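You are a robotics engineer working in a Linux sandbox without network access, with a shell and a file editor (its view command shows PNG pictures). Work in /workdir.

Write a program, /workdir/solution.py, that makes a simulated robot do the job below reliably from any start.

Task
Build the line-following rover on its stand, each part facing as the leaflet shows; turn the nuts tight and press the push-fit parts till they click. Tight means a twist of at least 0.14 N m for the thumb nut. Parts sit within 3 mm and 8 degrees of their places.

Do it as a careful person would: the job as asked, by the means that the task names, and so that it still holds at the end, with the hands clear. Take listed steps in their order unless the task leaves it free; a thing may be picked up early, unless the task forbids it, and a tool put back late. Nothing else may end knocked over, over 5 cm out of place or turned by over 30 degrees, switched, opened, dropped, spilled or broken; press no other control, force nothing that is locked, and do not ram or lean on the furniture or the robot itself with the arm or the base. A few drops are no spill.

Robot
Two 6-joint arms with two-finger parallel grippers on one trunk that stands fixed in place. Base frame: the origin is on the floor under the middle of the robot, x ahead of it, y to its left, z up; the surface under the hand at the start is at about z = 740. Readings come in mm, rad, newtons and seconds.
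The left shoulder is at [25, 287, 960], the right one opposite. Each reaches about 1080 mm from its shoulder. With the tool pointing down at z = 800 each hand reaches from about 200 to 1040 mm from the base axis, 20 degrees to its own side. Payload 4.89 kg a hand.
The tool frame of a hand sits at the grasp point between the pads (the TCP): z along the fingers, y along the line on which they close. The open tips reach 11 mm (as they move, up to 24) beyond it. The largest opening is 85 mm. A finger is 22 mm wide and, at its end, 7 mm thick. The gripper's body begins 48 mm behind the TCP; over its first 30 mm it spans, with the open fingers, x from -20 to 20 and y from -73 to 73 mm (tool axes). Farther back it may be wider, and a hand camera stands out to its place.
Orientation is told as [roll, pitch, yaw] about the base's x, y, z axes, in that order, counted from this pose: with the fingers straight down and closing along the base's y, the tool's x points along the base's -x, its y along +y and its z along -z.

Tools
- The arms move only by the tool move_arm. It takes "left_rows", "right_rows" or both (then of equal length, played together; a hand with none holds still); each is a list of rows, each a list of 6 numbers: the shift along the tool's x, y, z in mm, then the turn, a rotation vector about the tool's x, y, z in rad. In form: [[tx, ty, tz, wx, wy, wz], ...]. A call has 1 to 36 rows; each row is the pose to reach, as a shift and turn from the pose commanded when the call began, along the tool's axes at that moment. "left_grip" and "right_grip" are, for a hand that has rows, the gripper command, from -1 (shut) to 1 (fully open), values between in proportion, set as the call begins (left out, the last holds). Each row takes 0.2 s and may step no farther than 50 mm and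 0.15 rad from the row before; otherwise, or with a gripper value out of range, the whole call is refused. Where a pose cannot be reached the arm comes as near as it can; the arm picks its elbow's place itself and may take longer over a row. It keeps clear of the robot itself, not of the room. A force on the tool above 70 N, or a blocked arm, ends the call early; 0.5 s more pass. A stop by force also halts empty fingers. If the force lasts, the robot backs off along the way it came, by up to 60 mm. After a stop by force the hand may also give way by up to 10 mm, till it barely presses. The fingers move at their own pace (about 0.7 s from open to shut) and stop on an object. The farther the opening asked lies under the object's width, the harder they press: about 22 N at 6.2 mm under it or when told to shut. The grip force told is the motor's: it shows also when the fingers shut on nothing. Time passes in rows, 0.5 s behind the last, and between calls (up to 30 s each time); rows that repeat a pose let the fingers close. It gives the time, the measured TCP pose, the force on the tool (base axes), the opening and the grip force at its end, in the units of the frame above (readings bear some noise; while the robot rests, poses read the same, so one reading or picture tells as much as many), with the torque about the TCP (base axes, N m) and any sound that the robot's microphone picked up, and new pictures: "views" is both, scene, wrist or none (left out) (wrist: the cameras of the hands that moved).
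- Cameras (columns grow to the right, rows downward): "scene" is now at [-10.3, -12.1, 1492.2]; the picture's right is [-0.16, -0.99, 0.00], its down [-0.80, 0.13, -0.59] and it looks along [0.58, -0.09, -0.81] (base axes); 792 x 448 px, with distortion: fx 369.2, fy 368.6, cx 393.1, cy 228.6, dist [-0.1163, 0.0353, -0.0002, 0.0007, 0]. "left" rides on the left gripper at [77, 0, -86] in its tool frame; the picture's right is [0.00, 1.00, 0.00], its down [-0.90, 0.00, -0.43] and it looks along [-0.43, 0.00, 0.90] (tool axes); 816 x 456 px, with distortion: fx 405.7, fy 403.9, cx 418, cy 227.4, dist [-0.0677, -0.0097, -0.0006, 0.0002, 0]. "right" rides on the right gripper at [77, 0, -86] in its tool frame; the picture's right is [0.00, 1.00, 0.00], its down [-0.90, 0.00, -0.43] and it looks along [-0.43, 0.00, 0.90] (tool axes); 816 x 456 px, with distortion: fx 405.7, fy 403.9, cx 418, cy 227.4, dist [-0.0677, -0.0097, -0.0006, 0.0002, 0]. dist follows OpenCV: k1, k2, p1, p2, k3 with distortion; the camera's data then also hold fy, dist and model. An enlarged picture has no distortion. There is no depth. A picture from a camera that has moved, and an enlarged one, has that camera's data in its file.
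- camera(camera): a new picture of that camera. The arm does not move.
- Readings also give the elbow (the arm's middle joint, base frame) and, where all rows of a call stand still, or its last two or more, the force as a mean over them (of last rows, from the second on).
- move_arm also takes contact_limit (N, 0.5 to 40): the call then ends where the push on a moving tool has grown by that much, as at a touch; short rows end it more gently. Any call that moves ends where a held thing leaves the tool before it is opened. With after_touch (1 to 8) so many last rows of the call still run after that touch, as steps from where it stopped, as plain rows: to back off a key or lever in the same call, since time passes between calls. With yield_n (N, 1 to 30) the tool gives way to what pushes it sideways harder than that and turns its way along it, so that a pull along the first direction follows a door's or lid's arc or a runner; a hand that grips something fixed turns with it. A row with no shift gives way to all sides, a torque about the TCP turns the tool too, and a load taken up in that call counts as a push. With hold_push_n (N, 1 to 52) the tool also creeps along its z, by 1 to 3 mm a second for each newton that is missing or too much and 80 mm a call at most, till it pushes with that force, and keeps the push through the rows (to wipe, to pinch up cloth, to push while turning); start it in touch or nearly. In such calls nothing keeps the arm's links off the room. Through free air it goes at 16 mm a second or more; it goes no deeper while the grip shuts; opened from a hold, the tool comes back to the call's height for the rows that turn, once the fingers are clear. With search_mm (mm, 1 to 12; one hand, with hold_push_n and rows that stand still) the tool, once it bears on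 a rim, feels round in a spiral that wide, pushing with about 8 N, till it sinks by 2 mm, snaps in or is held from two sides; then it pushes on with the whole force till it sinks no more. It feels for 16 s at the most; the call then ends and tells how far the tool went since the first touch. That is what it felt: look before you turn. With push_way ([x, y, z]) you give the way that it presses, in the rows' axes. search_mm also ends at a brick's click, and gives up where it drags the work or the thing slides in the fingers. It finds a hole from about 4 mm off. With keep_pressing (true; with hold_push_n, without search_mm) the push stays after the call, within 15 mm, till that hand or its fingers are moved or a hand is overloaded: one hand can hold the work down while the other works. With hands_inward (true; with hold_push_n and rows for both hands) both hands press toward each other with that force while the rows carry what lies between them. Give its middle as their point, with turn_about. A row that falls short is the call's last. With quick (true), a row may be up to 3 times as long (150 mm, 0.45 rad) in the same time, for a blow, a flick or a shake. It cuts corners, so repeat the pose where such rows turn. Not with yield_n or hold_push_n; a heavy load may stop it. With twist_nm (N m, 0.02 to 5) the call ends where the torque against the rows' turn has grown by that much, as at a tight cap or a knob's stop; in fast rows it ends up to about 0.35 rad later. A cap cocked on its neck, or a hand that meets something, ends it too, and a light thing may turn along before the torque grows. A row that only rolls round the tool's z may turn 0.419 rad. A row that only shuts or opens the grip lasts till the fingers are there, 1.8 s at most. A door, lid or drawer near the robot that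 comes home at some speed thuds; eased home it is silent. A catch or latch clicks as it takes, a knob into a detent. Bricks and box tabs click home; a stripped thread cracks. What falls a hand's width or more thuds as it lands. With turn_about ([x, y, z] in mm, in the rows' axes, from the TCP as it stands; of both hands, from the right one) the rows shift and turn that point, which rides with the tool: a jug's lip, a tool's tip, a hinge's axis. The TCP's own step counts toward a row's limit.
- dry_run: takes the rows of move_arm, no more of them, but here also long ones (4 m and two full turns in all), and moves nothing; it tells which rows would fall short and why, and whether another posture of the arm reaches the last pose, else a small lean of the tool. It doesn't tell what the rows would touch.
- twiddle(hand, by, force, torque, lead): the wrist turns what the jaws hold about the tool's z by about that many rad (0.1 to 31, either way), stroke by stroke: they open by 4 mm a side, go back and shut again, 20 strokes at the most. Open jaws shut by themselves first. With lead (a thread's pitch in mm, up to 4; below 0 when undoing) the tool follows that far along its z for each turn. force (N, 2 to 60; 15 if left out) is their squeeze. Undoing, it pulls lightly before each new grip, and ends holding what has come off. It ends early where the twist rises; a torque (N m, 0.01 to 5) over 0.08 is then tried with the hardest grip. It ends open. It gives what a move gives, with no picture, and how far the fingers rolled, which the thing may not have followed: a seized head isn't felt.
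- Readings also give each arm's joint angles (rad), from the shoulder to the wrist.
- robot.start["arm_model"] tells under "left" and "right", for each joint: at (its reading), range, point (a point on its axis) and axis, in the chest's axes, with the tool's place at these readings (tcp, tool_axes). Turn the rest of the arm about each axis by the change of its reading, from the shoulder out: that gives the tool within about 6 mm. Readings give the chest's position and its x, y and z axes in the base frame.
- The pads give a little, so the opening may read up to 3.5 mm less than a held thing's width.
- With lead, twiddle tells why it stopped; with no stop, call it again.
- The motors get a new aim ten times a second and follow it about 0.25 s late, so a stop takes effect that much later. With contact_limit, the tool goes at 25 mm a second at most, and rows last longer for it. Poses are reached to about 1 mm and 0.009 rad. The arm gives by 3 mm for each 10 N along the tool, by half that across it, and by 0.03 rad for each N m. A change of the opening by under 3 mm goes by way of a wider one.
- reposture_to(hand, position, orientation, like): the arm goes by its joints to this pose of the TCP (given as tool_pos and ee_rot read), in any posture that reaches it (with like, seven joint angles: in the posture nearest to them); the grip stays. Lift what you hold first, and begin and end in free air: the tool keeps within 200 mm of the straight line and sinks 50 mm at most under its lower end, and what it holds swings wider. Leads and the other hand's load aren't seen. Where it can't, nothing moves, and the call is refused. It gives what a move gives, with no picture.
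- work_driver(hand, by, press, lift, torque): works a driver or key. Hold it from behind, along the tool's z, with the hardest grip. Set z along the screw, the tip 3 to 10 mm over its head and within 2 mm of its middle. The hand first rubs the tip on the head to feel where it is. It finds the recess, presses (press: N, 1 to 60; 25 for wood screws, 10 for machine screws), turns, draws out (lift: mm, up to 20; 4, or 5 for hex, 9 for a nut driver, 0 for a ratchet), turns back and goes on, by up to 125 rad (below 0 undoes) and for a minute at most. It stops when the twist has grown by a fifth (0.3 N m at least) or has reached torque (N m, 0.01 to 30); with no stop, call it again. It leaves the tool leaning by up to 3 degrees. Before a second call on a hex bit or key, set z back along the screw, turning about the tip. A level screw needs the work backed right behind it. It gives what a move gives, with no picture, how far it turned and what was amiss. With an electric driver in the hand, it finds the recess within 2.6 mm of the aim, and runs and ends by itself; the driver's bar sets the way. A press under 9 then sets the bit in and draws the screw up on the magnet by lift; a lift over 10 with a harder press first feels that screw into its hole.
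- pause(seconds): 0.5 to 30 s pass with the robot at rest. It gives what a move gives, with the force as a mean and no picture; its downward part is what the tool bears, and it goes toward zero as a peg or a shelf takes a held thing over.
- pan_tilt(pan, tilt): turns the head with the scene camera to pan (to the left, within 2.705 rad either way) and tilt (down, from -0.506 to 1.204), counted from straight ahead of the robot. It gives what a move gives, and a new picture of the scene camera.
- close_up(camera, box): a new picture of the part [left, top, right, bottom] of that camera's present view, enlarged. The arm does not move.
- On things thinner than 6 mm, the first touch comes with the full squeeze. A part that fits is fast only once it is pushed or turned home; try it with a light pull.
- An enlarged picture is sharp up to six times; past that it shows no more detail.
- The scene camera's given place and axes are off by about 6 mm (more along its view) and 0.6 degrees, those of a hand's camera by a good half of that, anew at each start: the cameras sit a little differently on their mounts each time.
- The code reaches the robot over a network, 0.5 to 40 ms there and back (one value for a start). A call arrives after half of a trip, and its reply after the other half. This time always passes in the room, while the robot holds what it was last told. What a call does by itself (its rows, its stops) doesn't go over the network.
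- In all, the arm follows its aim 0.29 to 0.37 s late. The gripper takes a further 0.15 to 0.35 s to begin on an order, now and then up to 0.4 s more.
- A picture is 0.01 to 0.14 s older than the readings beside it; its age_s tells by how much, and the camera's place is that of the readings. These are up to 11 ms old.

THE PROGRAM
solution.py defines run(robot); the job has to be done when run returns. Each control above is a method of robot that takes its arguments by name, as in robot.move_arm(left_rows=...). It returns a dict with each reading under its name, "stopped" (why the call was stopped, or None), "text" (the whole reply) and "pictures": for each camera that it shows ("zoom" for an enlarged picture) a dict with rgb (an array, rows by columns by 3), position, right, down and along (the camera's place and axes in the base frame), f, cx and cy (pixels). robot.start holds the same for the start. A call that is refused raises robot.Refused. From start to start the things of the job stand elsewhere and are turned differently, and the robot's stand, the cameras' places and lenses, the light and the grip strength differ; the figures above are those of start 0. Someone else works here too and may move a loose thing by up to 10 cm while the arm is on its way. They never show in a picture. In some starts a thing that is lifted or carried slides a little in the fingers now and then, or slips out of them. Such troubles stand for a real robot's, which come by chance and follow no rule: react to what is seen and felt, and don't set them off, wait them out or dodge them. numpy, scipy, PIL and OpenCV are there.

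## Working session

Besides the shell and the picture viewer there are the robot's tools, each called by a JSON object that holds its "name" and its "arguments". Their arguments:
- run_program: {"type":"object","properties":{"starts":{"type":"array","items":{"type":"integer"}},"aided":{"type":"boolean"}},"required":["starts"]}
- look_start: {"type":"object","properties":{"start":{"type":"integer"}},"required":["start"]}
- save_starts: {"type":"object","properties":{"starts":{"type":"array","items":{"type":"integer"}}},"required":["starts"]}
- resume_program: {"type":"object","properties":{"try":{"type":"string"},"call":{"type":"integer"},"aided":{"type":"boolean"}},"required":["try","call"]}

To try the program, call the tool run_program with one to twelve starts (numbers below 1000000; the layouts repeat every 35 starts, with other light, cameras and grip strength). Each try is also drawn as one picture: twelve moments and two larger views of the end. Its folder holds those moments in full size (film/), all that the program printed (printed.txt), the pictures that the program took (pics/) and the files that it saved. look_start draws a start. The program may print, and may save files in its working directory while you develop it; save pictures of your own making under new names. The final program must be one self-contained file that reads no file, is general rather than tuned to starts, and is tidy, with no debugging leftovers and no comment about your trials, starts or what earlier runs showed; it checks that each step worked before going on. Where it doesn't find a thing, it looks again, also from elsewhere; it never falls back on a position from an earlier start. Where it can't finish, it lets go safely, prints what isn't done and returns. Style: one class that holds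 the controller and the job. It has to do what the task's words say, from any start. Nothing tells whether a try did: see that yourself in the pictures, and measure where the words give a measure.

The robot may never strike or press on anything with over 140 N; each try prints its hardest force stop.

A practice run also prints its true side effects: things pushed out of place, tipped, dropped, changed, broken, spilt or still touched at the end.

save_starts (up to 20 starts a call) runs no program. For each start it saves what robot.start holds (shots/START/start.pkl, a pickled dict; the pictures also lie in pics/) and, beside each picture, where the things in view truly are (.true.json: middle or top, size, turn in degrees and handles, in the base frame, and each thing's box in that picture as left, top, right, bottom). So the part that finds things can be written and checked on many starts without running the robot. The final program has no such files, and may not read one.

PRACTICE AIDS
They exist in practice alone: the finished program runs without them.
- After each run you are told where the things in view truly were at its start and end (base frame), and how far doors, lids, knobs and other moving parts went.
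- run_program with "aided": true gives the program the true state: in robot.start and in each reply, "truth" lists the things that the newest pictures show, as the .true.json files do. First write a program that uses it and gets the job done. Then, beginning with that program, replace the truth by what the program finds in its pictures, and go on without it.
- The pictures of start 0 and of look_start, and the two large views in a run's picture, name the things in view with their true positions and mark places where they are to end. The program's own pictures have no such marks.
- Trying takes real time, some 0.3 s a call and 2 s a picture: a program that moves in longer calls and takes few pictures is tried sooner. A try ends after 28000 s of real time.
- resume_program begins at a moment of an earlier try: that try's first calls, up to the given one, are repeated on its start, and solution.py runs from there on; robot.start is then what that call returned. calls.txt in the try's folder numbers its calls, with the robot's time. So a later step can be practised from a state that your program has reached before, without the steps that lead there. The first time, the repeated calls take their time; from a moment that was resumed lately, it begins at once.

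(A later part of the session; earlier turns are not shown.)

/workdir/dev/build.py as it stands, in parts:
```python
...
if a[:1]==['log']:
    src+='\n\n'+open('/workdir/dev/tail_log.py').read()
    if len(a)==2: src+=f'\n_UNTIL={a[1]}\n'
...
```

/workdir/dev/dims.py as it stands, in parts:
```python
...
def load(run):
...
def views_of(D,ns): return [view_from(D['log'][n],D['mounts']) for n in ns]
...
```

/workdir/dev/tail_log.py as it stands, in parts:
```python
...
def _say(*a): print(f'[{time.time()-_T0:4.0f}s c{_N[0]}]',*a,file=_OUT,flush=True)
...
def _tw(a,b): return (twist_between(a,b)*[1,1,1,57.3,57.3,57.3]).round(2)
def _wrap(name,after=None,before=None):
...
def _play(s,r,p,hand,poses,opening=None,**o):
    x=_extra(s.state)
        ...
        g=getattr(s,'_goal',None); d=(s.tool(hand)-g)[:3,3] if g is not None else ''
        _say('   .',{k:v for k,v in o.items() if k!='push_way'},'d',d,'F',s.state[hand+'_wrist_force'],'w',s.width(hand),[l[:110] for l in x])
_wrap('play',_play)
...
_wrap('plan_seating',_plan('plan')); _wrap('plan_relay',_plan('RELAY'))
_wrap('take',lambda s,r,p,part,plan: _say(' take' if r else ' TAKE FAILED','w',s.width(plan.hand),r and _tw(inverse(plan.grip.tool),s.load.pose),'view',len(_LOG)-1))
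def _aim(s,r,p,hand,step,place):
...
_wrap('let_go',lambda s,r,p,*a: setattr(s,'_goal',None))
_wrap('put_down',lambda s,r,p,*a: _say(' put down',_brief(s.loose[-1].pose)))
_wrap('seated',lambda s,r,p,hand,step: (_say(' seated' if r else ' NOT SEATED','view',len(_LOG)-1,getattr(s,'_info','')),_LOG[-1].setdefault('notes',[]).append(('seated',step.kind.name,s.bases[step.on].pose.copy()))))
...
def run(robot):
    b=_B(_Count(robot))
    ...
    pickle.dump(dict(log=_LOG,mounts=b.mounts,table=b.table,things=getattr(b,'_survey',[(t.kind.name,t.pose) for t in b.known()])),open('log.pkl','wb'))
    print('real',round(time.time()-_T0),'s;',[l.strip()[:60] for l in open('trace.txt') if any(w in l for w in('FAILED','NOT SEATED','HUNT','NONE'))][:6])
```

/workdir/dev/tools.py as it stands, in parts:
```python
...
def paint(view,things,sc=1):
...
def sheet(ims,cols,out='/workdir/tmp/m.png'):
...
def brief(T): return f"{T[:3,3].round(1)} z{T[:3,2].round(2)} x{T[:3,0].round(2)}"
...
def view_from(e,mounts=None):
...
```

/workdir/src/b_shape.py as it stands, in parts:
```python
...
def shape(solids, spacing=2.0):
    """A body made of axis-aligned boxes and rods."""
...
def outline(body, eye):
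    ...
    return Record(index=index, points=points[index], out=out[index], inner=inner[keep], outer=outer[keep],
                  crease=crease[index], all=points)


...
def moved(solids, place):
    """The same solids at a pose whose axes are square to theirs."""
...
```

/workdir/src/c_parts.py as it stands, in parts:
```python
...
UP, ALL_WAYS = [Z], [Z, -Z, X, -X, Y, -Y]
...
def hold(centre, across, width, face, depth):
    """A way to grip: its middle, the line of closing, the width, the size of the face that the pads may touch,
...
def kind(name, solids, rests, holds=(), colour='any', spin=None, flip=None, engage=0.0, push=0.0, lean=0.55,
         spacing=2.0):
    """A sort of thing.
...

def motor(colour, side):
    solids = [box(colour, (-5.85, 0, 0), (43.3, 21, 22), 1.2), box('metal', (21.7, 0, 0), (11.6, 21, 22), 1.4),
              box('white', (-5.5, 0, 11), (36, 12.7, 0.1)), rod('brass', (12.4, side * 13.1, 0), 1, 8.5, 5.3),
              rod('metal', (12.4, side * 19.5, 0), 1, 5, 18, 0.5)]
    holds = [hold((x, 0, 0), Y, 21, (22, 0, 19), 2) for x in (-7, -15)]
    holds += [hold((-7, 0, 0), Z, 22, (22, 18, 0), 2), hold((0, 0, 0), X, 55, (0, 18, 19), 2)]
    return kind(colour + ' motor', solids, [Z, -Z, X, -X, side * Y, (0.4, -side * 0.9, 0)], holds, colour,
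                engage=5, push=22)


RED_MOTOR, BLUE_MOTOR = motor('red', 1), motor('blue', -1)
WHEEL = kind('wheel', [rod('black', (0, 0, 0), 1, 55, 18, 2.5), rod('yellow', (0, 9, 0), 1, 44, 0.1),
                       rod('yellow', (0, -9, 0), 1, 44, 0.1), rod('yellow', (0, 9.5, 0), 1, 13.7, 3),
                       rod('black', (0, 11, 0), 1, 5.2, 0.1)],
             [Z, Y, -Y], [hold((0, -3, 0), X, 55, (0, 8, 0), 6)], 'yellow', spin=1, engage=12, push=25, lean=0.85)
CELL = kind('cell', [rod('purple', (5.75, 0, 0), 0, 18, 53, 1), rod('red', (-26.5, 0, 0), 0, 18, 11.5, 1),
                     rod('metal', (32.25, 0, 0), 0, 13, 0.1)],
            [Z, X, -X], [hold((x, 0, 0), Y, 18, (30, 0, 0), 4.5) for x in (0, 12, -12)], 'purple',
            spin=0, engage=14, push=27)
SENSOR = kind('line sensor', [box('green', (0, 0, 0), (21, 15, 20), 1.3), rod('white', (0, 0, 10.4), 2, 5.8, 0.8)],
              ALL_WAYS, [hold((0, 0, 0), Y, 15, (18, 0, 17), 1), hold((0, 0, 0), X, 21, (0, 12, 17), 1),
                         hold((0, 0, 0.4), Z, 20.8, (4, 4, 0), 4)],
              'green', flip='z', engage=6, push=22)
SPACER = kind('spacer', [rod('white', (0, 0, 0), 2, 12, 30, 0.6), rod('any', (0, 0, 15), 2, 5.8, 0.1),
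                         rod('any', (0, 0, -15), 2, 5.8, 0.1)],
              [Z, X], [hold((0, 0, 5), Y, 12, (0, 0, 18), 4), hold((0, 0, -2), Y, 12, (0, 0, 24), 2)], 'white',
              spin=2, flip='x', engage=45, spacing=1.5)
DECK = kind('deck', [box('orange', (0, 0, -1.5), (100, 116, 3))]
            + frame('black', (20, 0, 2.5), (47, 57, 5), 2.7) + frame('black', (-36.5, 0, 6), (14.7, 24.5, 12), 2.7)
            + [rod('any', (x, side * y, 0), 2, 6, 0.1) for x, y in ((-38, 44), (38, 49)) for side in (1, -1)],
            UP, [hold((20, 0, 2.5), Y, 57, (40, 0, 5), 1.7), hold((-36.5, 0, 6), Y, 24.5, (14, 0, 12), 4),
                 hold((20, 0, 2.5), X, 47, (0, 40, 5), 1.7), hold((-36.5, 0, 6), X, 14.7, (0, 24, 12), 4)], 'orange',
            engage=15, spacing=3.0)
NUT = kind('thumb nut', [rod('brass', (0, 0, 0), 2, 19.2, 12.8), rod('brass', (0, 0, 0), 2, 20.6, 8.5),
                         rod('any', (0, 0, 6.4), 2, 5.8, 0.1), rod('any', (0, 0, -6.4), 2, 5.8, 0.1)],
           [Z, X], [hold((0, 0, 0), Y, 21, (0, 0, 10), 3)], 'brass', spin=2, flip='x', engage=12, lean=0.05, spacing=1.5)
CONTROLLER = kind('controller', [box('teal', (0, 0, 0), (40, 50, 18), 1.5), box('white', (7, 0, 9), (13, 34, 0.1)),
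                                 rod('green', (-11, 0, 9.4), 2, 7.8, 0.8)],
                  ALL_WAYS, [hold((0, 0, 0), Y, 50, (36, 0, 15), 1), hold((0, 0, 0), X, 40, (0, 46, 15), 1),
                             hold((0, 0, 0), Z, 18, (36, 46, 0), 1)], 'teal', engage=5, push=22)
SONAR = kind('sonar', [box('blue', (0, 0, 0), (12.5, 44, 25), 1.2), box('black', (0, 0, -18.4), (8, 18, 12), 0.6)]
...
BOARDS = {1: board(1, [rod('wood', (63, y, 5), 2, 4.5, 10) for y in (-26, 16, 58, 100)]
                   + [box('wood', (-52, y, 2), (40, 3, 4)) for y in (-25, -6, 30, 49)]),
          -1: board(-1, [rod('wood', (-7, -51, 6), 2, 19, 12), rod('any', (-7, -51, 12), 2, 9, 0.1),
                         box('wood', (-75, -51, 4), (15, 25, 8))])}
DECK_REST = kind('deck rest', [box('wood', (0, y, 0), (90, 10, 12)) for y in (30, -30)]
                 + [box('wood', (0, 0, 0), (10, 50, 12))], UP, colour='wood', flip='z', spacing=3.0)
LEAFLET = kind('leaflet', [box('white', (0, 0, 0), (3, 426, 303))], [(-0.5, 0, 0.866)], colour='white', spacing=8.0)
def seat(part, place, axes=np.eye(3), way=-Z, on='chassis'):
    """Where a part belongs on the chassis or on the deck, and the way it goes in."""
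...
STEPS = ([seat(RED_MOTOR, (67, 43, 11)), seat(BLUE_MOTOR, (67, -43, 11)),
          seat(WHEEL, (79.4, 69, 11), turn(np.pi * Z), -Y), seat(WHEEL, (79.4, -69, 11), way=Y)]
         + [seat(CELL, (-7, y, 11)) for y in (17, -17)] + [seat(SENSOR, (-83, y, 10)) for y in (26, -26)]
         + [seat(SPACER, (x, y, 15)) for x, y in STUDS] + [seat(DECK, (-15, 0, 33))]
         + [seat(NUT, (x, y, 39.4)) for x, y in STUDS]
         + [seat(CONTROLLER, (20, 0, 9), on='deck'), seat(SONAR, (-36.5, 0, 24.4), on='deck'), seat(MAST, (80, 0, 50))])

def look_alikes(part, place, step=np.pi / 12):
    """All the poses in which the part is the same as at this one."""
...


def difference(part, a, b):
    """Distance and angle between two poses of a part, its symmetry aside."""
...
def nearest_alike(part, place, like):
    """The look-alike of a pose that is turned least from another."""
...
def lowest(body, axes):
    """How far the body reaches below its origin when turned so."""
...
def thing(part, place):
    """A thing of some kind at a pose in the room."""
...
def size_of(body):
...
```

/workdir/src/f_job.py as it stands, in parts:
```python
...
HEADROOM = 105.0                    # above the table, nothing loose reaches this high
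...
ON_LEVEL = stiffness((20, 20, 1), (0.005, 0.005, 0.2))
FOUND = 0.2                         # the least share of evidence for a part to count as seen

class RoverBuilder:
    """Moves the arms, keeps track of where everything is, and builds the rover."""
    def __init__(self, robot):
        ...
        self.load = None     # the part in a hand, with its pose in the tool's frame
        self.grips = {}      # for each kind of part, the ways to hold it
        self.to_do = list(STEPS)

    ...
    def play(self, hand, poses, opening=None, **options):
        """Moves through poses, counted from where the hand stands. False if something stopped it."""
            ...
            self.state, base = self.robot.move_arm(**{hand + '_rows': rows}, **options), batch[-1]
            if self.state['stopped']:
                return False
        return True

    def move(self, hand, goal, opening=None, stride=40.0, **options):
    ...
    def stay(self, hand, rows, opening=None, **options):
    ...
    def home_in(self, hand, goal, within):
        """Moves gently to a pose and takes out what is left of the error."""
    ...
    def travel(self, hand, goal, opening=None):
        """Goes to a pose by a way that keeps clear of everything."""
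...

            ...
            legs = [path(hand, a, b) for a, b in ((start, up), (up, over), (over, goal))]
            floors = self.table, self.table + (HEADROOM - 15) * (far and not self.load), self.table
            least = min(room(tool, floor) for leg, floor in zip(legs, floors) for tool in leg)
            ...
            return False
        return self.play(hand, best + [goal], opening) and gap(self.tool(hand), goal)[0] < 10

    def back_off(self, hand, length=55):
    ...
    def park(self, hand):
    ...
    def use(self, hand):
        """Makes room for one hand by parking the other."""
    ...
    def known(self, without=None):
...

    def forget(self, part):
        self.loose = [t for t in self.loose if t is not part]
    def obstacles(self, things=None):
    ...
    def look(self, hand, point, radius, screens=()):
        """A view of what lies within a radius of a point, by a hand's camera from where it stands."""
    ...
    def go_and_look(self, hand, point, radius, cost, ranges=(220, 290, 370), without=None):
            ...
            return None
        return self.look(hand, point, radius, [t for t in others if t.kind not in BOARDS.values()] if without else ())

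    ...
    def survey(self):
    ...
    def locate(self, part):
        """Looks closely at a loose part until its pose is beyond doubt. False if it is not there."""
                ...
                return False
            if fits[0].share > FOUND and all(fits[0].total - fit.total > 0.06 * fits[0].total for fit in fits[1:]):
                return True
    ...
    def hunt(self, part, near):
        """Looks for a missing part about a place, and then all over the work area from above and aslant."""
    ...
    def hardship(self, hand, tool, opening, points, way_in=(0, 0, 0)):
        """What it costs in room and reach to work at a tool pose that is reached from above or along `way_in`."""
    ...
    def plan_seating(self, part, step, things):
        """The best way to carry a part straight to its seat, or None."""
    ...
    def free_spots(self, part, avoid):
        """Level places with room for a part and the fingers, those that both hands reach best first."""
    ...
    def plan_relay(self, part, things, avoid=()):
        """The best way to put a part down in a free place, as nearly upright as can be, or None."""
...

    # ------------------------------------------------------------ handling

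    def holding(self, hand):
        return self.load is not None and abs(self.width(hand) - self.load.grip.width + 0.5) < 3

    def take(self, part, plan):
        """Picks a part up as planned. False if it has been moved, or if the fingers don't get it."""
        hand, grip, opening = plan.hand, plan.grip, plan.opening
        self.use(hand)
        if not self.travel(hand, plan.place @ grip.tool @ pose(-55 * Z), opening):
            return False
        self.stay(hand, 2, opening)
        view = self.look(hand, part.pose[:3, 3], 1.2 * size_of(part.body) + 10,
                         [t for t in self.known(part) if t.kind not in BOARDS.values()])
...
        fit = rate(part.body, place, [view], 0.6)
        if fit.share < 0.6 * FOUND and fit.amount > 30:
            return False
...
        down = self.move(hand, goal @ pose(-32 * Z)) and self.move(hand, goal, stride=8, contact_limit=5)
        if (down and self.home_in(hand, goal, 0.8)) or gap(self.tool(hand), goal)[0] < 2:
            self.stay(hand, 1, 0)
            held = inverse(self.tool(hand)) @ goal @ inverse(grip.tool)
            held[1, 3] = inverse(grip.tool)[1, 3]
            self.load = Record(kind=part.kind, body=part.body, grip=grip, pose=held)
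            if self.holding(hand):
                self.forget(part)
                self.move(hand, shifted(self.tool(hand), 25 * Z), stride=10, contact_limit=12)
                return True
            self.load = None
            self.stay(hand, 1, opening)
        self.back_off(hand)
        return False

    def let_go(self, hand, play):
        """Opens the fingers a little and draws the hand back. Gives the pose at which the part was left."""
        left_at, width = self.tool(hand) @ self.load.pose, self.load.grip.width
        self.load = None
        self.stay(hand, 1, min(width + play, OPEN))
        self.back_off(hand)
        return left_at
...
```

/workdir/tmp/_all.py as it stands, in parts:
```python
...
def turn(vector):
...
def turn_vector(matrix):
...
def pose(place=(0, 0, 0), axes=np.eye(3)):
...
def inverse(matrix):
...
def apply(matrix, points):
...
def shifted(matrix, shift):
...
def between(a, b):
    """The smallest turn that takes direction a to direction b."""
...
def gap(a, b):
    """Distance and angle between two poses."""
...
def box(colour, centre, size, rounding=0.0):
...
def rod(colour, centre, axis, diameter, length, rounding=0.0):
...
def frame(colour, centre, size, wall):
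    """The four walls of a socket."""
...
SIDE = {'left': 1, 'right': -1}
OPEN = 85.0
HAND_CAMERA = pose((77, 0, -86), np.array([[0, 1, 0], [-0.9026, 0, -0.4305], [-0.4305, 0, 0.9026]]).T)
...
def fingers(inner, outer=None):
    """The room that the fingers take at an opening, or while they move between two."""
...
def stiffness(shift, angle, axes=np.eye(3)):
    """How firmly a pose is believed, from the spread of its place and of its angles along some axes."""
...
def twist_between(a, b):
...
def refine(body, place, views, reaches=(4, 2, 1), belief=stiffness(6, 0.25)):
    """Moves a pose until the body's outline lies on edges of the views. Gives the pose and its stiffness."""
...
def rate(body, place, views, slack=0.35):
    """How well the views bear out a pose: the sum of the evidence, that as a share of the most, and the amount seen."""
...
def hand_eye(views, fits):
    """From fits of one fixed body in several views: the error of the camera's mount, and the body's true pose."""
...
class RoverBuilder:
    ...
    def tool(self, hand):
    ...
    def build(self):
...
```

View /workdir/tmp/m.png

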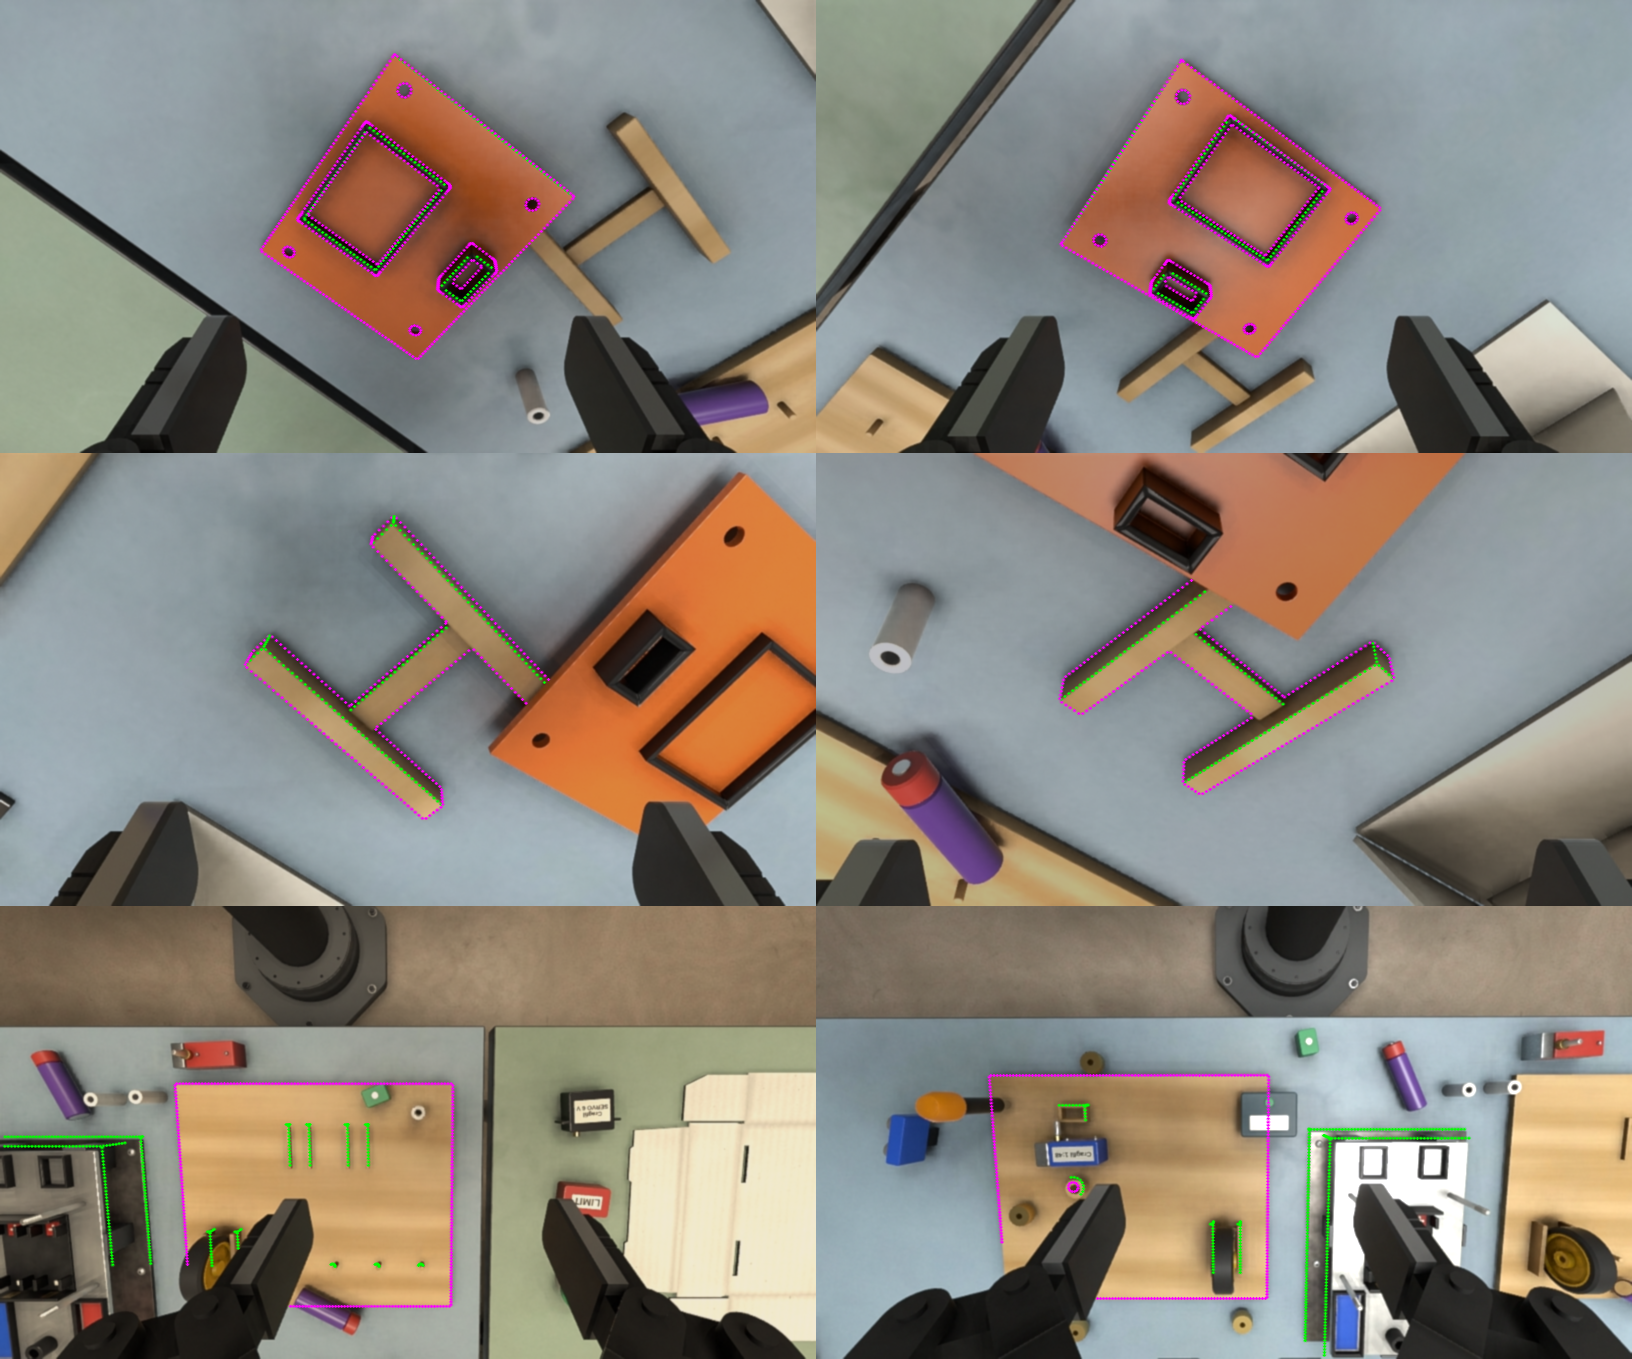

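```bash
cd /workdir; python - <<'EOF'
s=open('src/c_parts.py').read()
a=s.index('def motor('); b=s.index('STAND = ')
s=s[:a]+'''def motor(colour, side):
    solids = [box(colour, (-6, 0, 0), (43.6, 21.6, 22.1), 1), box('metal', (21.8, 0, 0), (12, 21.4, 22.2), 1.3),
              box('white', (-6.1, 0, 11.1), (36.1, 13, 0.1)), rod('brass', (11.9, side * 13.5, 0), 1, 8.8, 5.4),
              rod('metal', (11.9, side * 19.8, 0), 1, 4.95, 18, 0.5)]
    holds = [hold((x, 0, 0), Y, 21.6, (22, 0, 19), 2) for x in (-7.5, -15)]
    holds += [hold((-7.5, 0, 0), Z, 22, (22, 18, 0), 2), hold((0, 0, 0), X, 55.6, (0, 18, 19), 2)]
    return kind(colour + ' motor', solids, [Z, -Z, X, -X, side * Y, (0.4, -side * 0.9, 0)], holds, colour,
                engage=5, push=22)


RED_MOTOR, BLUE_MOTOR = motor('red', 1), motor('blue', -1)
WHEEL = kind('wheel', [rod('black', (0, 0, 0), 1, 56.2, 18, 3.2), rod('yellow', (0, 9, 0), 1, 44.1, 0.1),
                       rod('yellow', (0, -9, 0), 1, 44.1, 0.1), rod('yellow', (0, 8, 0), 1, 14, 6),
                       rod('black', (0, 11, 0), 1, 5.6, 0.1)],
             [Z, Y, -Y], [hold((0, -3, 0), X, 56, (0, 8, 0), 6)], 'yellow', spin=1, engage=12.6, push=25, lean=0.85)
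CELL = kind('cell', [rod('purple', (6.25, 0, 0), 0, 17.95, 52.5, 1.4), rod('red', (-25.75, 0, 0), 0, 17.95, 11.5, 1.4),
                     rod('metal', (32.5, 0, 0), 0, 13.8, 0.1), rod('metal', (-31.8, 0, 0), 0, 6, 0.6)],
            [Z, X, -X], [hold((x, 0, 0), Y, 18, (30, 0, 0), 4.5) for x in (0, 12, -12)], 'purple',
            spin=0, engage=14, push=27)
SENSOR = kind('line sensor', [box('green', (0, 0, 0), (22, 16, 20.6), 2.1), rod('white', (0, 0, 10.7), 2, 5.85, 0.8)],
              ALL_WAYS, [hold((0, 0, 0), Y, 16, (18, 0, 17), 1), hold((0, 0, 0), X, 22, (0, 12, 17), 1),
                         hold((0, 0, 0.4), Z, 21, (4, 4, 0), 4)],
              'green', flip='z', engage=6, push=22)
SPACER = kind('spacer', [rod('white', (0, 0, 0), 2, 12, 29.7), rod('any', (0, 0, 14.85), 2, 5.65, 0.1),
                         rod('any', (0, 0, -14.85), 2, 5.65, 0.1)],
              [Z, X], [hold((0, 0, 5), Y, 12, (0, 0, 18), 4), hold((0, 0, -2), Y, 12, (0, 0, 24), 2)], 'white',
              spin=2, flip='x', engage=45, spacing=1.5)
DECK = kind('deck', [box('orange', (0, 0, -2), (99.8, 115.7, 4))]
            + frame('black', (20, 0, 2.95), (46.8, 56.7, 5.9), 2.5) + frame('black', (-36, 0, 5.9), (14.5, 24.7, 11.8), 2.4)
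            + [rod('any', (x, side * y, 0), 2, 5.8, 0.1) for x, y in ((-38, 44), (38, 49)) for side in (1, -1)],
            UP, [hold((20, 0, 3), Y, 57, (40, 0, 6), 2), hold((-36, 0, 6), Y, 25, (14, 0, 12), 4),
                 hold((20, 0, 3), X, 47, (0, 40, 6), 2), hold((-36, 0, 6), X, 15, (0, 24, 12), 4)], 'orange',
            engage=15, spacing=3.0)
NUT = kind('thumb nut', [rod('brass', (0, 0, 1.8), 2, 19.1, 9), rod('brass', (0, 0, -4.5), 2, 14.8, 3.6),
                         rod('any', (0, 0, 6.3), 2, 5.7, 0.1), rod('any', (0, 0, -6.3), 2, 5.7, 0.1)],
           [Z, -Z, X], [hold((0, 0, 1.8), Y, 21, (0, 0, 9), 3)], 'brass', spin=2, engage=11, lean=0.05, spacing=1.5)
CONTROLLER = kind('controller', [box('teal', (0, 0, 0), (39.9, 49.7, 19.4), 2.2), box('white', (7, 0, 9.7), (13, 34, 0.1)),
                                 rod('green', (-11, 0, 10.2), 2, 7.7, 1)],
                  ALL_WAYS, [hold((0, 0, 0), Y, 50, (36, 0, 15), 1), hold((0, 0, 0), X, 40, (0, 46, 15), 1),
                             hold((0, 0, 0), Z, 19, (36, 46, 0), 1)], 'teal', engage=6, push=22)
SONAR = kind('sonar', [box('blue', (0, 0, 0), (12, 44, 25.2), 2), box('black', (0, 0, -18.7), (7.5, 17.8, 12.3), 0.6)]
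             + [rod('metal', (-9.75, y, -0.15), 0, 16, 7.5, 0.5) for y in (12, -12)]
             + [rod('black', (-13.5, y, -0.15), 0, 12.2, 0.1) for y in (12, -12)],
             ALL_WAYS, [hold((0, 0, 0), Y, 44, (10, 0, 22), 3), hold((-3.75, 0, 0), X, 19.5, (0, 22, 8), 4)],
             'blue', engage=12, push=22, lean=0.85)
MAST = kind('mast', [rod('metal', (0, 0, -33.5), 2, 8, 13, 0.6), rod('black', (0, 0, -3.7), 2, 13.6, 46.6, 0.8),
                     rod('orange', (0, 0, 27.2), 2, 21.8, 15.2, 0.7), rod('orange', (0, 0, 34.5), 2, 17.9, 11.5, 2.8)],
            [Z, (1, 0, -0.11)], [hold((0, 0, 27), Y, 22, (0, 0, 14), 6), hold((0, 0, 3), Y, 14, (0, 0, 24), 4)],
            'orange', spin=2, engage=12.5, push=22, lean=1.1)

STUDS = [(-53, 44), (-53, -44), (23, 49), (23, -49)]
CHASSIS = kind('chassis', [box('metal', (0, 0, -1.5), (199.6, 115.4, 3)), rod('black', (80.1, 0, 6.3), 2, 15.6, 12.6),
                           rod('any', (80.1, 0, 12.6), 2, 8.6, 0.1), box('black', (-7, 0, 1), (72.5, 59.6, 2))]
               + [box('black', (x, 0, 7.85), (2.7, 59.6, 15.7)) for x in (-41.9, 27.9)]
               + [rod('metal', (x, y, 22.4), 2, 4.8, 44.8, 0.5) for x, y in STUDS]
               + [solid for side, colour in ((1, 'red'), (-1, 'blue')) for solid in
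                  frame('black', (67.1, side * 43, 2.45), (62.8, 28.7, 4.9), 2.7)
                  + frame('black', (-83.1, side * 26, 2.95), (28.8, 22.8, 5.9), 2.7)
                  + [box(colour, (67.1, side * 43, 0.1), (53.8, 19.8, 0.1)), box('red', (-30.8, side * 17, 2.1), (12.3, 12.3, 0.1))]
                  + [box('black', (x, side * y, 5.6), (9.4, 2.65, 11.2)) for x in (-31, 17) for y in (6.1, 27.9)]],
               UP, colour='black', spacing=3.0)
'''+s[b:]
s=s.replace("""DECK_REST = kind('deck rest', [box('wood', (0, y, 0), (90, 10, 12)) for y in (30, -30)]
                 + [box('wood', (0, 0, 0), (10, 50, 12))]""","""DECK_REST = kind('deck rest', [box('wood', (0, y, 0), (89.5, 9.6, 11.6)) for y in (30, -30)]
                 + [box('wood', (0, 0, -3.6), (11.6, 50.4, 4.4))]""")
a=s.index('STEPS = '); b=s.index('def look_alikes')
s=s[:a]+'''STEPS = ([seat(RED_MOTOR, (67.1, 43, 11.2)), seat(BLUE_MOTOR, (67.1, -43, 11.2)),
          seat(WHEEL, (79, 70.2, 11.2), turn(np.pi * Z), -Y), seat(WHEEL, (79, -70.2, 11.2), way=Y)]
         + [seat(CELL, (-7, y, 11)) for y in (17, -17)] + [seat(SENSOR, (-83.1, y, 10.1)) for y in (26, -26)]
         + [seat(SPACER, (x, y, 15)) for x, y in STUDS] + [seat(DECK, (-15, 0, 34))]
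         + [seat(NUT, (x, y, 40.3)) for x, y in STUDS]
         + [seat(CONTROLLER, (20, 0, 9.5), on='deck'), seat(SONAR, (-36, 0, 24.9), on='deck'), seat(MAST, (80.1, 0, 40))])


'''+s[b:]
open('src/c_parts.py','w').write(s)
EOF
cat > tmp/t16.py <<'EOF'
exec(open('/workdir/dev/dims.py').read())
D0=pickle.load(open('runs/011_start0/log.pkl','rb')); mounts={}
for h in SIDE:
    vs=[view_from(e) for e in D0['log'] if e['hand']==h and e['radius']==200]
    fits=[refine(CHASSIS.body,D0['things'][0][1],[v],(8,5,2.5,1.2,0.7)) for v in vs]
    err,C=hand_eye(vs,fits); mounts[h]=HAND_CAMERA@err; print(brief(C),err[:3,3],turn_vector(err[:3,:3])*1000)
vs=views_of(dict(log=D0['log'],mounts=mounts),[38,39]); T=refine(RED_MOTOR.body,C@STEPS[0].pose,vs,(3,2,1,.6))[0]; C2=refine(CHASSIS.body,C,vs,(3,2,1,.6))[0]; print(brief(C2),brief(inverse(C2)@T))
vs=views_of(dict(log=D0['log'],mounts=mounts),[33,34]); T=refine(RED_MOTOR.body,pose((503.8,-211.1,759.5),turn(Z*np.pi)),vs,(3,2,1,.6))[0]; print(brief(T))
e=D0['log'][36]; v=view_from(e,mounts); held=e['load'][1]
f=refine(RED_MOTOR.body,v.tool@held,[v],(2,1.2,.7),stiffness((1.0, 0.15, 1.0), (0.01, 0.03, 0.01), v.tool[:3, :3]))[0]; print(twist_between(held,inverse(v.tool)@f)*[1,1,1,57,57,57])
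import json
S=json.load(open('runs/011_start0/states.json')); s=S['0']; s['mounts']={h:m.tolist() for h,m in mounts.items()}
s['loose'][-1][1]=pose((440,47,755)).tolist(); s['table']=740.0; s['bases']['chassis'][1][2][3]=772.0
for n,T in s['loose']:
    if n=='mast': T[2][3]=788.3
json.dump(S,open('runs/011_start0/states.json','w'))
v.screens.append((RED_MOTOR.body,f)); im=paint(v,[(CHASSIS.body,C)]); v.screens.pop(); 
sheet([im,paint(v,[(RED_MOTOR.body,f)])],2)
EOF
python tmp/t16.py
```

```text
[585.  -10.1 772.2] z[-0.  0.  1.] x[1. 0. 0.] [-1.24 -3.79  0.73] [ 0.76 -1.72  1.81]
[584.9 -10.  771.8] z[ 0. -0.  1.] x[ 1.  0. -0.] [-0.21  1.23  0.41] [1.91 2.27 1.59]
[585.4  -9.7 772.1] z[0. 0. 1.] x[ 1. -0. -0.] [67.2 43.  11.9] z[ 0.02 -0.01  1.  ] x[ 1.    0.01 -0.02]
[ 503.6 -211.2  759. ] z[-0.   -0.01  1.  ] x[-1. -0. -0.]
[ 0.3  -0.12 -0.13 -0.58  0.76  0.2 ]
```

View /workdir/tmp/m.png

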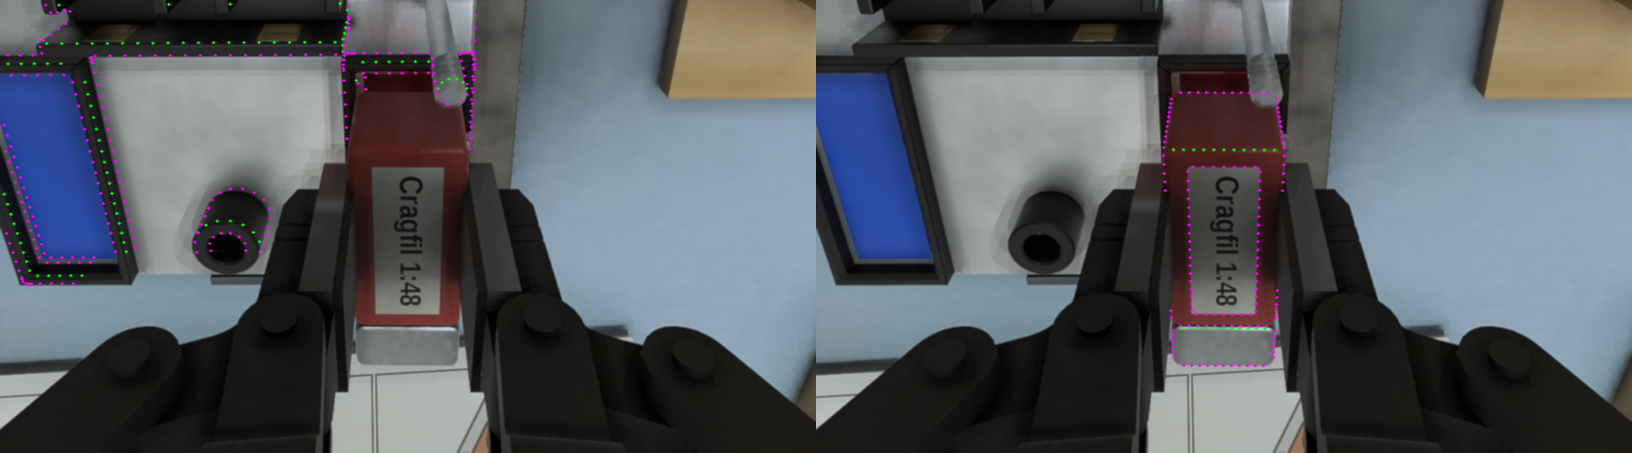

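```bash
cd /workdir; python - <<'EOF'
s=open('src/f_job.py').read()
a=s.index('    # ------------------------------------------------------------ handling')
s=s[:a]+'''    # ------------------------------------------------------------ handling

    def holding(self, hand):
        return self.load is not None and abs(self.width(hand) - self.load.grip.width + 0.8) < 3

    def grasp(self, part, plan):
        """Closes the fingers on a part as planned. False if it has been moved, or if the fingers don't get it."""
        hand, grip = plan.hand, plan.grip
        self.use(hand)
        if not self.travel(hand, plan.place @ grip.tool @ pose(-55 * Z), plan.opening):
            return False
        view = self.look(hand, part.pose[:3, 3], 1.2 * size_of(part.body) + 10, self.screens(part))
        place = refine(part.body, plan.place, part.views[-2:] + [view], (1.5, 0.8))[0]
        fit = rate(part.body, place, [view], 0.6)
        if fit.share < 0.6 * FOUND and fit.amount > 30:
            return False
        goal = nearest_alike(part.kind, place, plan.place) @ grip.tool
        down = self.move(hand, goal @ pose(-32 * Z)) and self.move(hand, goal, stride=8, contact_limit=5)
        if (down and self.home_in(hand, goal, 0.8)) or gap(self.tool(hand), goal)[0] < 2:
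            self.stay(hand, 1, 0)
            held = inverse(self.tool(hand)) @ goal @ inverse(grip.tool)
            held[1, 3] = inverse(grip.tool)[1, 3]
            self.load = Record(kind=part.kind, body=part.body, grip=grip, pose=held)
            if self.holding(hand):
                self.forget(part)
                return True
            self.load = None
            self.stay(hand, 1, plan.opening)
        self.back_off(hand)
        return False

    def lift(self, hand):
        self.move(hand, shifted(self.tool(hand), 25 * Z), stride=10, contact_limit=12)

    def let_go(self, hand, play):
        """Opens the fingers a little and draws the hand back. Gives the part, now loose, where it was last felt."""
        part, width = thing(self.load.kind, self.tool(hand) @ self.load.pose), self.load.grip.width
        self.load = None
        self.loose.append(part)
        self.stay(hand, 1, min(width + play, OPEN))
        self.back_off(hand)
        return part

    def lose(self, hand):
        """Takes note that the part has slipped out of the fingers."""
        self.last_seen, self.load = apply(self.tool(hand), self.load.pose[:3, 3]), None
        self.back_off(hand, 25)

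    def put_down(self, hand, place):
        """Sets the held part down at a pose, or failing that, right below where it is."""
        goal = place @ inverse(self.load.pose)
        if self.holding(hand) and self.travel(hand, shifted(goal, 20 * Z)):
            self.move(hand, shifted(goal, -4 * Z), stride=3, contact_limit=3)
        elif self.holding(hand):
            self.move(hand, shifted(self.tool(hand), (self.table - self.tool(hand)[2, 3]) * Z), stride=5, contact_limit=3)
        if self.holding(hand):
            self.last_seen = self.let_go(hand, 10).pose[:3, 3]
        else:
            self.lose(hand)

    def put_aside(self, hand):
        """Sets the held part down in a free place, turned as it is."""
        part = thing(self.load.kind, self.tool(hand) @ self.load.pose)
        axes, points = part.pose[:3, :3], self.obstacles()
        places = [pose(spot + Z * lowest(part.body, axes), axes) for spot in self.free_spots(part, ())]
        self.put_down(hand, min(places, default=part.pose, key=lambda place: self.hardship(
            hand, shifted(place, 3 * Z) @ inverse(self.load.pose), (self.width(hand), self.width(hand) + 10), points)))

    def aim(self, hand, step, place):
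        """Finds the held part and its base in one view. Gives the tool's pose for the part's place on that base."""
        load, base = self.load, self.bases[step.on]
        view = self.look(hand, apply(self.tool(hand), load.pose[:3, 3]), max(45, 0.8 * size_of(load.body)),
                         [t for t in self.bases.values() if t is not base])
        belief = stiffness((0.6, 0.15, 0.6), (0.01, 0.03, 0.01), view.tool[:3, :3])
        fit = rate(load.body, refine(load.body, view.tool @ load.pose, [view], (2, 1.2, 0.7), belief)[0], [view])
        belief = stiffness((8, 0.15, 8), (0.01, 0.3, 0.01), view.tool[:3, :3])
        slid = rate(load.body, refine(load.body, view.tool @ load.pose, [view], (9, 5, 2.5, 1.2, 0.7), belief)[0], [view])
        if slid.total > fit.total + 0.1 * fit.amount:
            fit = slid
        load.pose = inverse(view.tool) @ nearest_alike(load.kind, fit.pose, view.tool @ load.pose)
        view.screens.append((load.body, fit.pose))
        base.pose = refine(base.body, base.pose, [view], (3, 1.5, 0.8), stiffness((1.5, 1.5, 0.2), (0.002, 0.002, 0.015)))[0]
        return base.pose @ place @ inverse(load.pose)

    def push(self, hand, way, force, rows=6, **options):
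        self.stay(hand, rows, hold_push_n=force, push_way=(way @ self.tool(hand)[:3, :3]).tolist(), **options)

    def insert(self, hand, step, goal):
        """Feels the held part into its seat, whose tool pose is `goal`. True once it is past the seat's rim."""
        part, way = step.kind, self.way(step)

        def short():
            return (goal - self.tool(hand))[:3, 3] @ way

        def outside():
            return not self.clicked and short() > part.engage - 2 and self.holding(hand)

        self.home_in(hand, shifted(goal, -way * (part.engage + 3)), 0.3)
        self.move(hand, shifted(self.tool(hand), way * (short() + 1.5)), stride=2, contact_limit=3.5)
        if outside():
            self.push(hand, way, 6)
        if outside():
            self.push(hand, way, max(part.push, 8), rows=3, search_mm=2)
        if outside() or not self.holding(hand):
            return False
        for force in (0.5 * part.push, part.push, part.push + 6):
            if part.push and not self.clicked:
                self.push(hand, way, force, rows=8)
        if not part.push and part is not NUT and short() > 1:
            self.move(hand, shifted(self.tool(hand), way * (short() + 1.5)), stride=2, contact_limit=5)
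        return True

    def tighten(self, hand, step):
        """Turns the held nut, which sits on its stud, until the twist says that it is tight."""
        tool, stud = self.tool(hand), self.seat_of(step)[:3, 3]
        upright = pose(np.r_[stud[:2], tool[2, 3]], between(tool[:3, 2], -Z) @ tool[:3, :3])
        if (gap(tool, upright) > np.array([1.0, 0.03])).any():
            self.stay(hand, 1, self.load.grip.width + 8)
            self.home_in(hand, upright, 0.4)
        for _ in range(6):
            self.state = self.robot.twiddle(hand=hand, by=25, lead=PITCH, torque=TIGHT)
            if 'torque asked for' in self.state['text']:
                return True
            if self.tool(hand)[2, 3] < tool[2, 3] - NUT.engage - 1:
                break
        return False

    def seat(self, hand, step, place):
        """Takes the held part to its seat, given on its base, and puts it in. True if it is then fast there."""
        part, base = step.kind, self.bases[step.on]
        for attempt in range(3):
            hover = shifted(base.pose @ place @ inverse(self.load.pose), -self.way(step) * (part.engage + 8))
            arrived = self.move(hand, hover, stride=8) if attempt else self.travel(hand, hover)
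            if not (arrived and self.holding(hand)):
                break
            if self.insert(hand, step, self.aim(hand, step, place)):
                return self.finish(hand, step)
            if not self.holding(hand):
                break
        if self.holding(hand):
            self.move(hand, shifted(self.tool(hand), -10 * self.way(step)), stride=5)
            self.put_aside(hand)
        else:
            self.lose(hand)
        return False

    def finish(self, hand, step):
        """Tightens or releases the part that has gone into its seat. True if it is fast and seen to sit there."""
        if step.kind is NUT:
            self.clicked = self.tighten(hand, step)
        part = self.let_go(hand, 10 if step.kind is NUT else 4.5)
        place = self.seat_of(step)
        self.last_seen = place[:3, 3]
        self.stay(hand, 1, OPEN)
        view = self.look(hand, place[:3, 3], 1.2 * size_of(part.body) + 15, self.bases.values())
        belief = stiffness(2.0, 0.05)
        part.pose = refine(part.body, place, [view], (3, 1.5, 0.8), belief)[0]
        fit = rate(part.body, part.pose, [view])
        return fit.share > FOUND / 2 and self.accept(part, step)

    def accept(self, part, step):
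        """Counts a part to the rover if it sits true and has been made fast."""
        shift, angle = difference(part.kind, part.pose, self.seat_of(step))
        if shift > 2.4 or angle > 0.11 or ((step.kind.push or step.kind is NUT) and not self.clicked):
            return False
        self.forget(part)
        if step.kind is DECK:
            self.bases['deck'] = thing(DECK, pose(part.pose[:3, 3], between(part.pose[:3, 2], Z) @ part.pose[:3, :3]))
        else:
            base = self.bases[step.on]
            base.body = shape(base.body.solids + moved(part.body.solids, step.pose), base.body.spacing)
        return True

    # ------------------------------------------------------------ building

    def seat_of(self, step):
        return self.bases[step.on].pose @ step.pose

    def way(self, step):
        return self.bases[step.on].pose[:3, :3] @ step.way

    def entered(self, part, step):
        """Whether a part is in its seat at least part of the way."""
        offset, way = (self.seat_of(step) - part.pose)[:3, 3], self.way(step)
        return (np.linalg.norm(np.cross(offset, way)) < 3 and offset @ way < max(step.kind.engage - 2, 4)
                and difference(part.kind, part.pose, self.seat_of(step))[1] < 0.2)

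    def work_on(self, part, step):
        """Brings a part that has just been located nearer to being fitted. True once it is."""
        if self.entered(part, step) and self.accept(part, step):
            return True
        things = self.known(part)
        plan = self.plan_seating(part, step, things)
        if plan and self.entered(part, step):
            if not self.grasp(part, plan):
                return False
            for force in (0.5 * step.kind.push + 5, step.kind.push + 6):
                if not self.clicked and step.kind is not NUT:
                    self.push(plan.hand, self.way(step), force, rows=8)
            return self.finish(plan.hand, step)
        self.clicked = False
        if plan:
            if self.grasp(part, plan):
                self.lift(plan.hand)
                return self.seat(plan.hand, step, inverse(self.bases[step.on].pose) @ plan.goal)
            return False
        plan = self.plan_relay(part, things)
        if not plan:
            raise RuntimeError(f'no hand finds a way to take the {part.kind.name}')
        if self.grasp(part, plan):
            self.lift(plan.hand)
            self.put_down(plan.hand, shifted(plan.goal, -3 * Z))
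        return False

    def do(self, step):
        """Does one step of the leaflet, starting afresh whenever something goes amiss."""
        self.last_seen, self.clicked = None, False
        for _ in range(12):
            near = self.seat_of(step)[:3, 3] if self.last_seen is None else self.last_seen
            choice = sorted((t for t in self.loose if t.kind is step.kind), key=lambda t: np.linalg.norm(t.pose[:3, 3] - near))
            if not choice or (self.last_seen is not None and np.linalg.norm(choice[0].pose[:3, 3] - near) > 25):
                self.hunt(step.kind, self.last_seen)
                if not any(t.kind is step.kind for t in self.loose):
                    return False
                self.last_seen = None
                continue
            part = choice[0]
            found = self.locate(part)
            self.last_seen = part.pose[:3, 3]
            if not found:
                self.forget(part)
            elif self.work_on(part, step):
                return True
        return False

    def build(self):
        try:
            self.survey()
            while self.to_do and self.do(self.to_do[0]):
                self.to_do.pop(0)
            for hand in SIDE:
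                self.park(hand)
        except RuntimeError as error:
            print('Stopped:', error)
        print('Not done: ' + ', '.join(step.kind.name for step in self.to_do) if self.to_do else 'The rover is built.')


def run(robot):
    RoverBuilder(robot).build()
'''
s=s.replace("""        self.grips = {} ""","""        self.last_seen = None  # where the part of this step was last seen or felt
        self.clicked = False   # whether that part has been heard to click, or been turned tight
        self.grips = {} """)
s=s.replace("""            if self.state['stopped']:
""","""            self.clicked |= any(line.startswith('heard') and ('snap' in line or 'click' in line)
                                for line in self.state['text'].splitlines())
            if self.state['stopped']:
""")
s=s.replace("FOUND = 0.2 ","PITCH, TIGHT = 0.8, 0.2             # the studs' thread, and the twist in N m at which a nut is surely tight\nFOUND = 0.2 ")
s=s.replace("""    def forget(self, part):""","""    def screens(self, part):
        \"\"\"The things that may hide a part.\"\"\"
        return [t for t in self.known(part) if t.kind not in BOARDS.values()
                and np.hypot(*(t.pose - part.pose)[:2, 3]) < size_of(t.body) + 120]

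    def forget(self, part):""")
s=s.replace("[t for t in others if t.kind not in BOARDS.values()] if without else ())","self.screens(without) if without else ())")
s=s.replace("self.table + (HEADROOM - 15) * (far and not self.load), self.table","self.table + far * (30 if self.load else HEADROOM - 15), self.table")
s=s.replace("fits[0].total - fit.total > 0.06 * fits[0].total for","fits[0].total - fit.total > min(0.06 * fits[0].total, 25) for")
s=s.replace("""        return self.play(hand, best + [goal], opening) and""","""        return self.play(hand, best + [goal] * 2, opening) and""")
open('src/f_job.py','w').write(s)
s=open('src/c_parts.py').read()
s=s.replace("[hold((0, 0, 1.8), Y, 21, (0, 0, 9), 3)]","[hold((0, 0, 1.8), Y, 21, (0, 0, 9), 0.5)]")
open('src/c_parts.py','w').write(s)
s=open('src/b_shape.py').read()
s=s.replace("crease=crease[index], all=points)","crease=crease[index])")
open('src/b_shape.py','w').write(s)

s=open('dev/tail_log.py').read()
s=s.replace("_wrap('take',lambda s,r,p,part,plan: _say(' take' if r else ' TAKE FAILED'","_wrap('grasp',lambda s,r,p,part,plan: _say(' take' if r else ' TAKE FAILED'")
a=s.index("_wrap('put_down'"); b=s.index("_KINDS=")
s=s[:a]+'''_wrap('put_down',lambda s,r,p,*a: _say(' put down',s.last_seen))
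_wrap('lose',lambda s,r,p,*a: _say(' LOST',s.last_seen))
def _acc(s,r,p,part,step):
    if not hasattr(part,'views'): _LOG[-1].setdefault('notes',[]).append(('seated',step.kind.name,s.bases[step.on].pose.copy(),part.pose.copy()))
    _say(' seated' if r else ' NOT SEATED','view',len(_LOG)-1,_tw(p,nearest_alike(part.kind,part.pose,p)),'clicked',s.clicked)
_wrap('accept',_acc,lambda s,part,step: s.seat_of(step))
_wrap('finish',lambda s,r,p,hand,step: r or _say(' FINISH FAILED view',len(_LOG)-1))
'''+s[b:]
s=s.replace("[l[:110] for l in x]","[l.replace('the force on the tool changed by as much as was asked; the commanded pose now','touch')[:70 if 'asked' in l else 150] for l in x]")
s=s.replace("('FAILED','NOT SEATED','HUNT','NONE')","('FAILED','NOT SEATED','HUNT','LOST')")
open('dev/tail_log.py','w').write(s)
EOF
python dev/build.py log 011 0 8
```

```text
resume 011_start0 call 71
1697 lines
```

{"name": "resume_program", "arguments": {"try": "011_start0", "call": 71}}

```text
start 0: the program ran to its end; ended at 833 s after 287 calls; force stops 0; side effects: none; picture: runs/014_start0/film.png
truly, at the start (base frame, mm): long spacer middle [440.0, 47.0, 755.0], turned -31.0 degrees; long spacer middle [716.0, 307.0, 755.0], turned 11.0 degrees; long spacer middle [451.0, 333.0, 763.0], turned 57.0 degrees; long spacer middle [437.0, 86.0, 755.0], turned 141.0 degrees; top deck middle [841.0, 284.0, 755.0], turned -81.0 degrees; gear motor middle [400.0, 141.0, 750.0], turned -52.0 degrees; rover wheel middle [590.0, 145.0, 776.0], turned -174.0 degrees; line sensor middle [436.0, 295.0, 758.0], turned -158.0 degrees; gear motor middle [495.0, -305.0, 759.0], turned -179.0 degrees; rover wheel middle [590.0, -165.0, 776.0], turned -175.0 degrees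; line sensor middle [397.0, -91.0, 750.0], turned -79.0 degrees; battery cell middle [644.0, 245.0, 757.0], turned 152.0 degrees; battery cell middle [426.0, 0.0, 749.0], turned -65.0 degrees; thumb nut middle [669.0, -150.0, 746.0], turned -95.0 degrees; thumb nut middle [555.0, -357.0, 754.0], turned 36.0 degrees; thumb nut middle [677.0, -315.0, 746.0], turned -126.0 degrees
truly, at the end (base frame, mm): long spacer middle [440.0, 47.0, 755.0], turned -31.0 degrees; long spacer middle [716.0, 307.0, 755.0], turned 11.0 degrees; long spacer middle [451.0, 333.0, 763.0], turned 57.0 degrees; long spacer middle [437.0, 86.0, 755.0], turned 141.0 degrees; top deck middle [841.0, 284.0, 755.0], turned -81.0 degrees; gear motor middle [652.0, 36.0, 785.0], turned -87.0 degrees; rover wheel middle [663.0, 63.0, 781.0], turned 80.0 degrees; line sensor middle [436.0, 295.0, 758.0], turned -158.0 degrees; gear motor middle [646.0, -25.0, 785.0], turned 90.0 degrees; rover wheel middle [479.0, -210.0, 758.0], turned 95.0 degrees; line sensor middle [397.0, -91.0, 750.0], turned -79.0 degrees; battery cell middle [644.0, 245.0, 757.0], turned 152.0 degrees; battery cell middle [426.0, 0.0, 749.0], turned -65.0 degrees; thumb nut middle [669.0, -154.0, 746.0], turned -102.0 degrees; thumb nut middle [555.0, -357.0, 754.0], turned 36.0 degrees; thumb nut middle [677.0, -315.0, 746.0], turned -126.0 degrees
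Not done: wheel, cell, cell, line sensor, line sensor, spacer, spacer, spacer, spacer, deck, thumb nut, thumb nut, thumb nut, thumb nut, controller, sonar, mast
real 884 s; ['[ 160s c143]  NOT SEATED view 12 [-1.17 -0.25  2.11  0.7   0', '[ 160s c143]  FINISH FAILED view 12', '[ 293s c208]  FINISH FAILED view 26', "[ 329s c221]  HUNT wheel [658.24 -69.2  768.07] ['[ 665.  -1", '[ 481s c261]  FINISH FAILED view 40', '[ 615s c305]  FINISH FAILED view 48']
```

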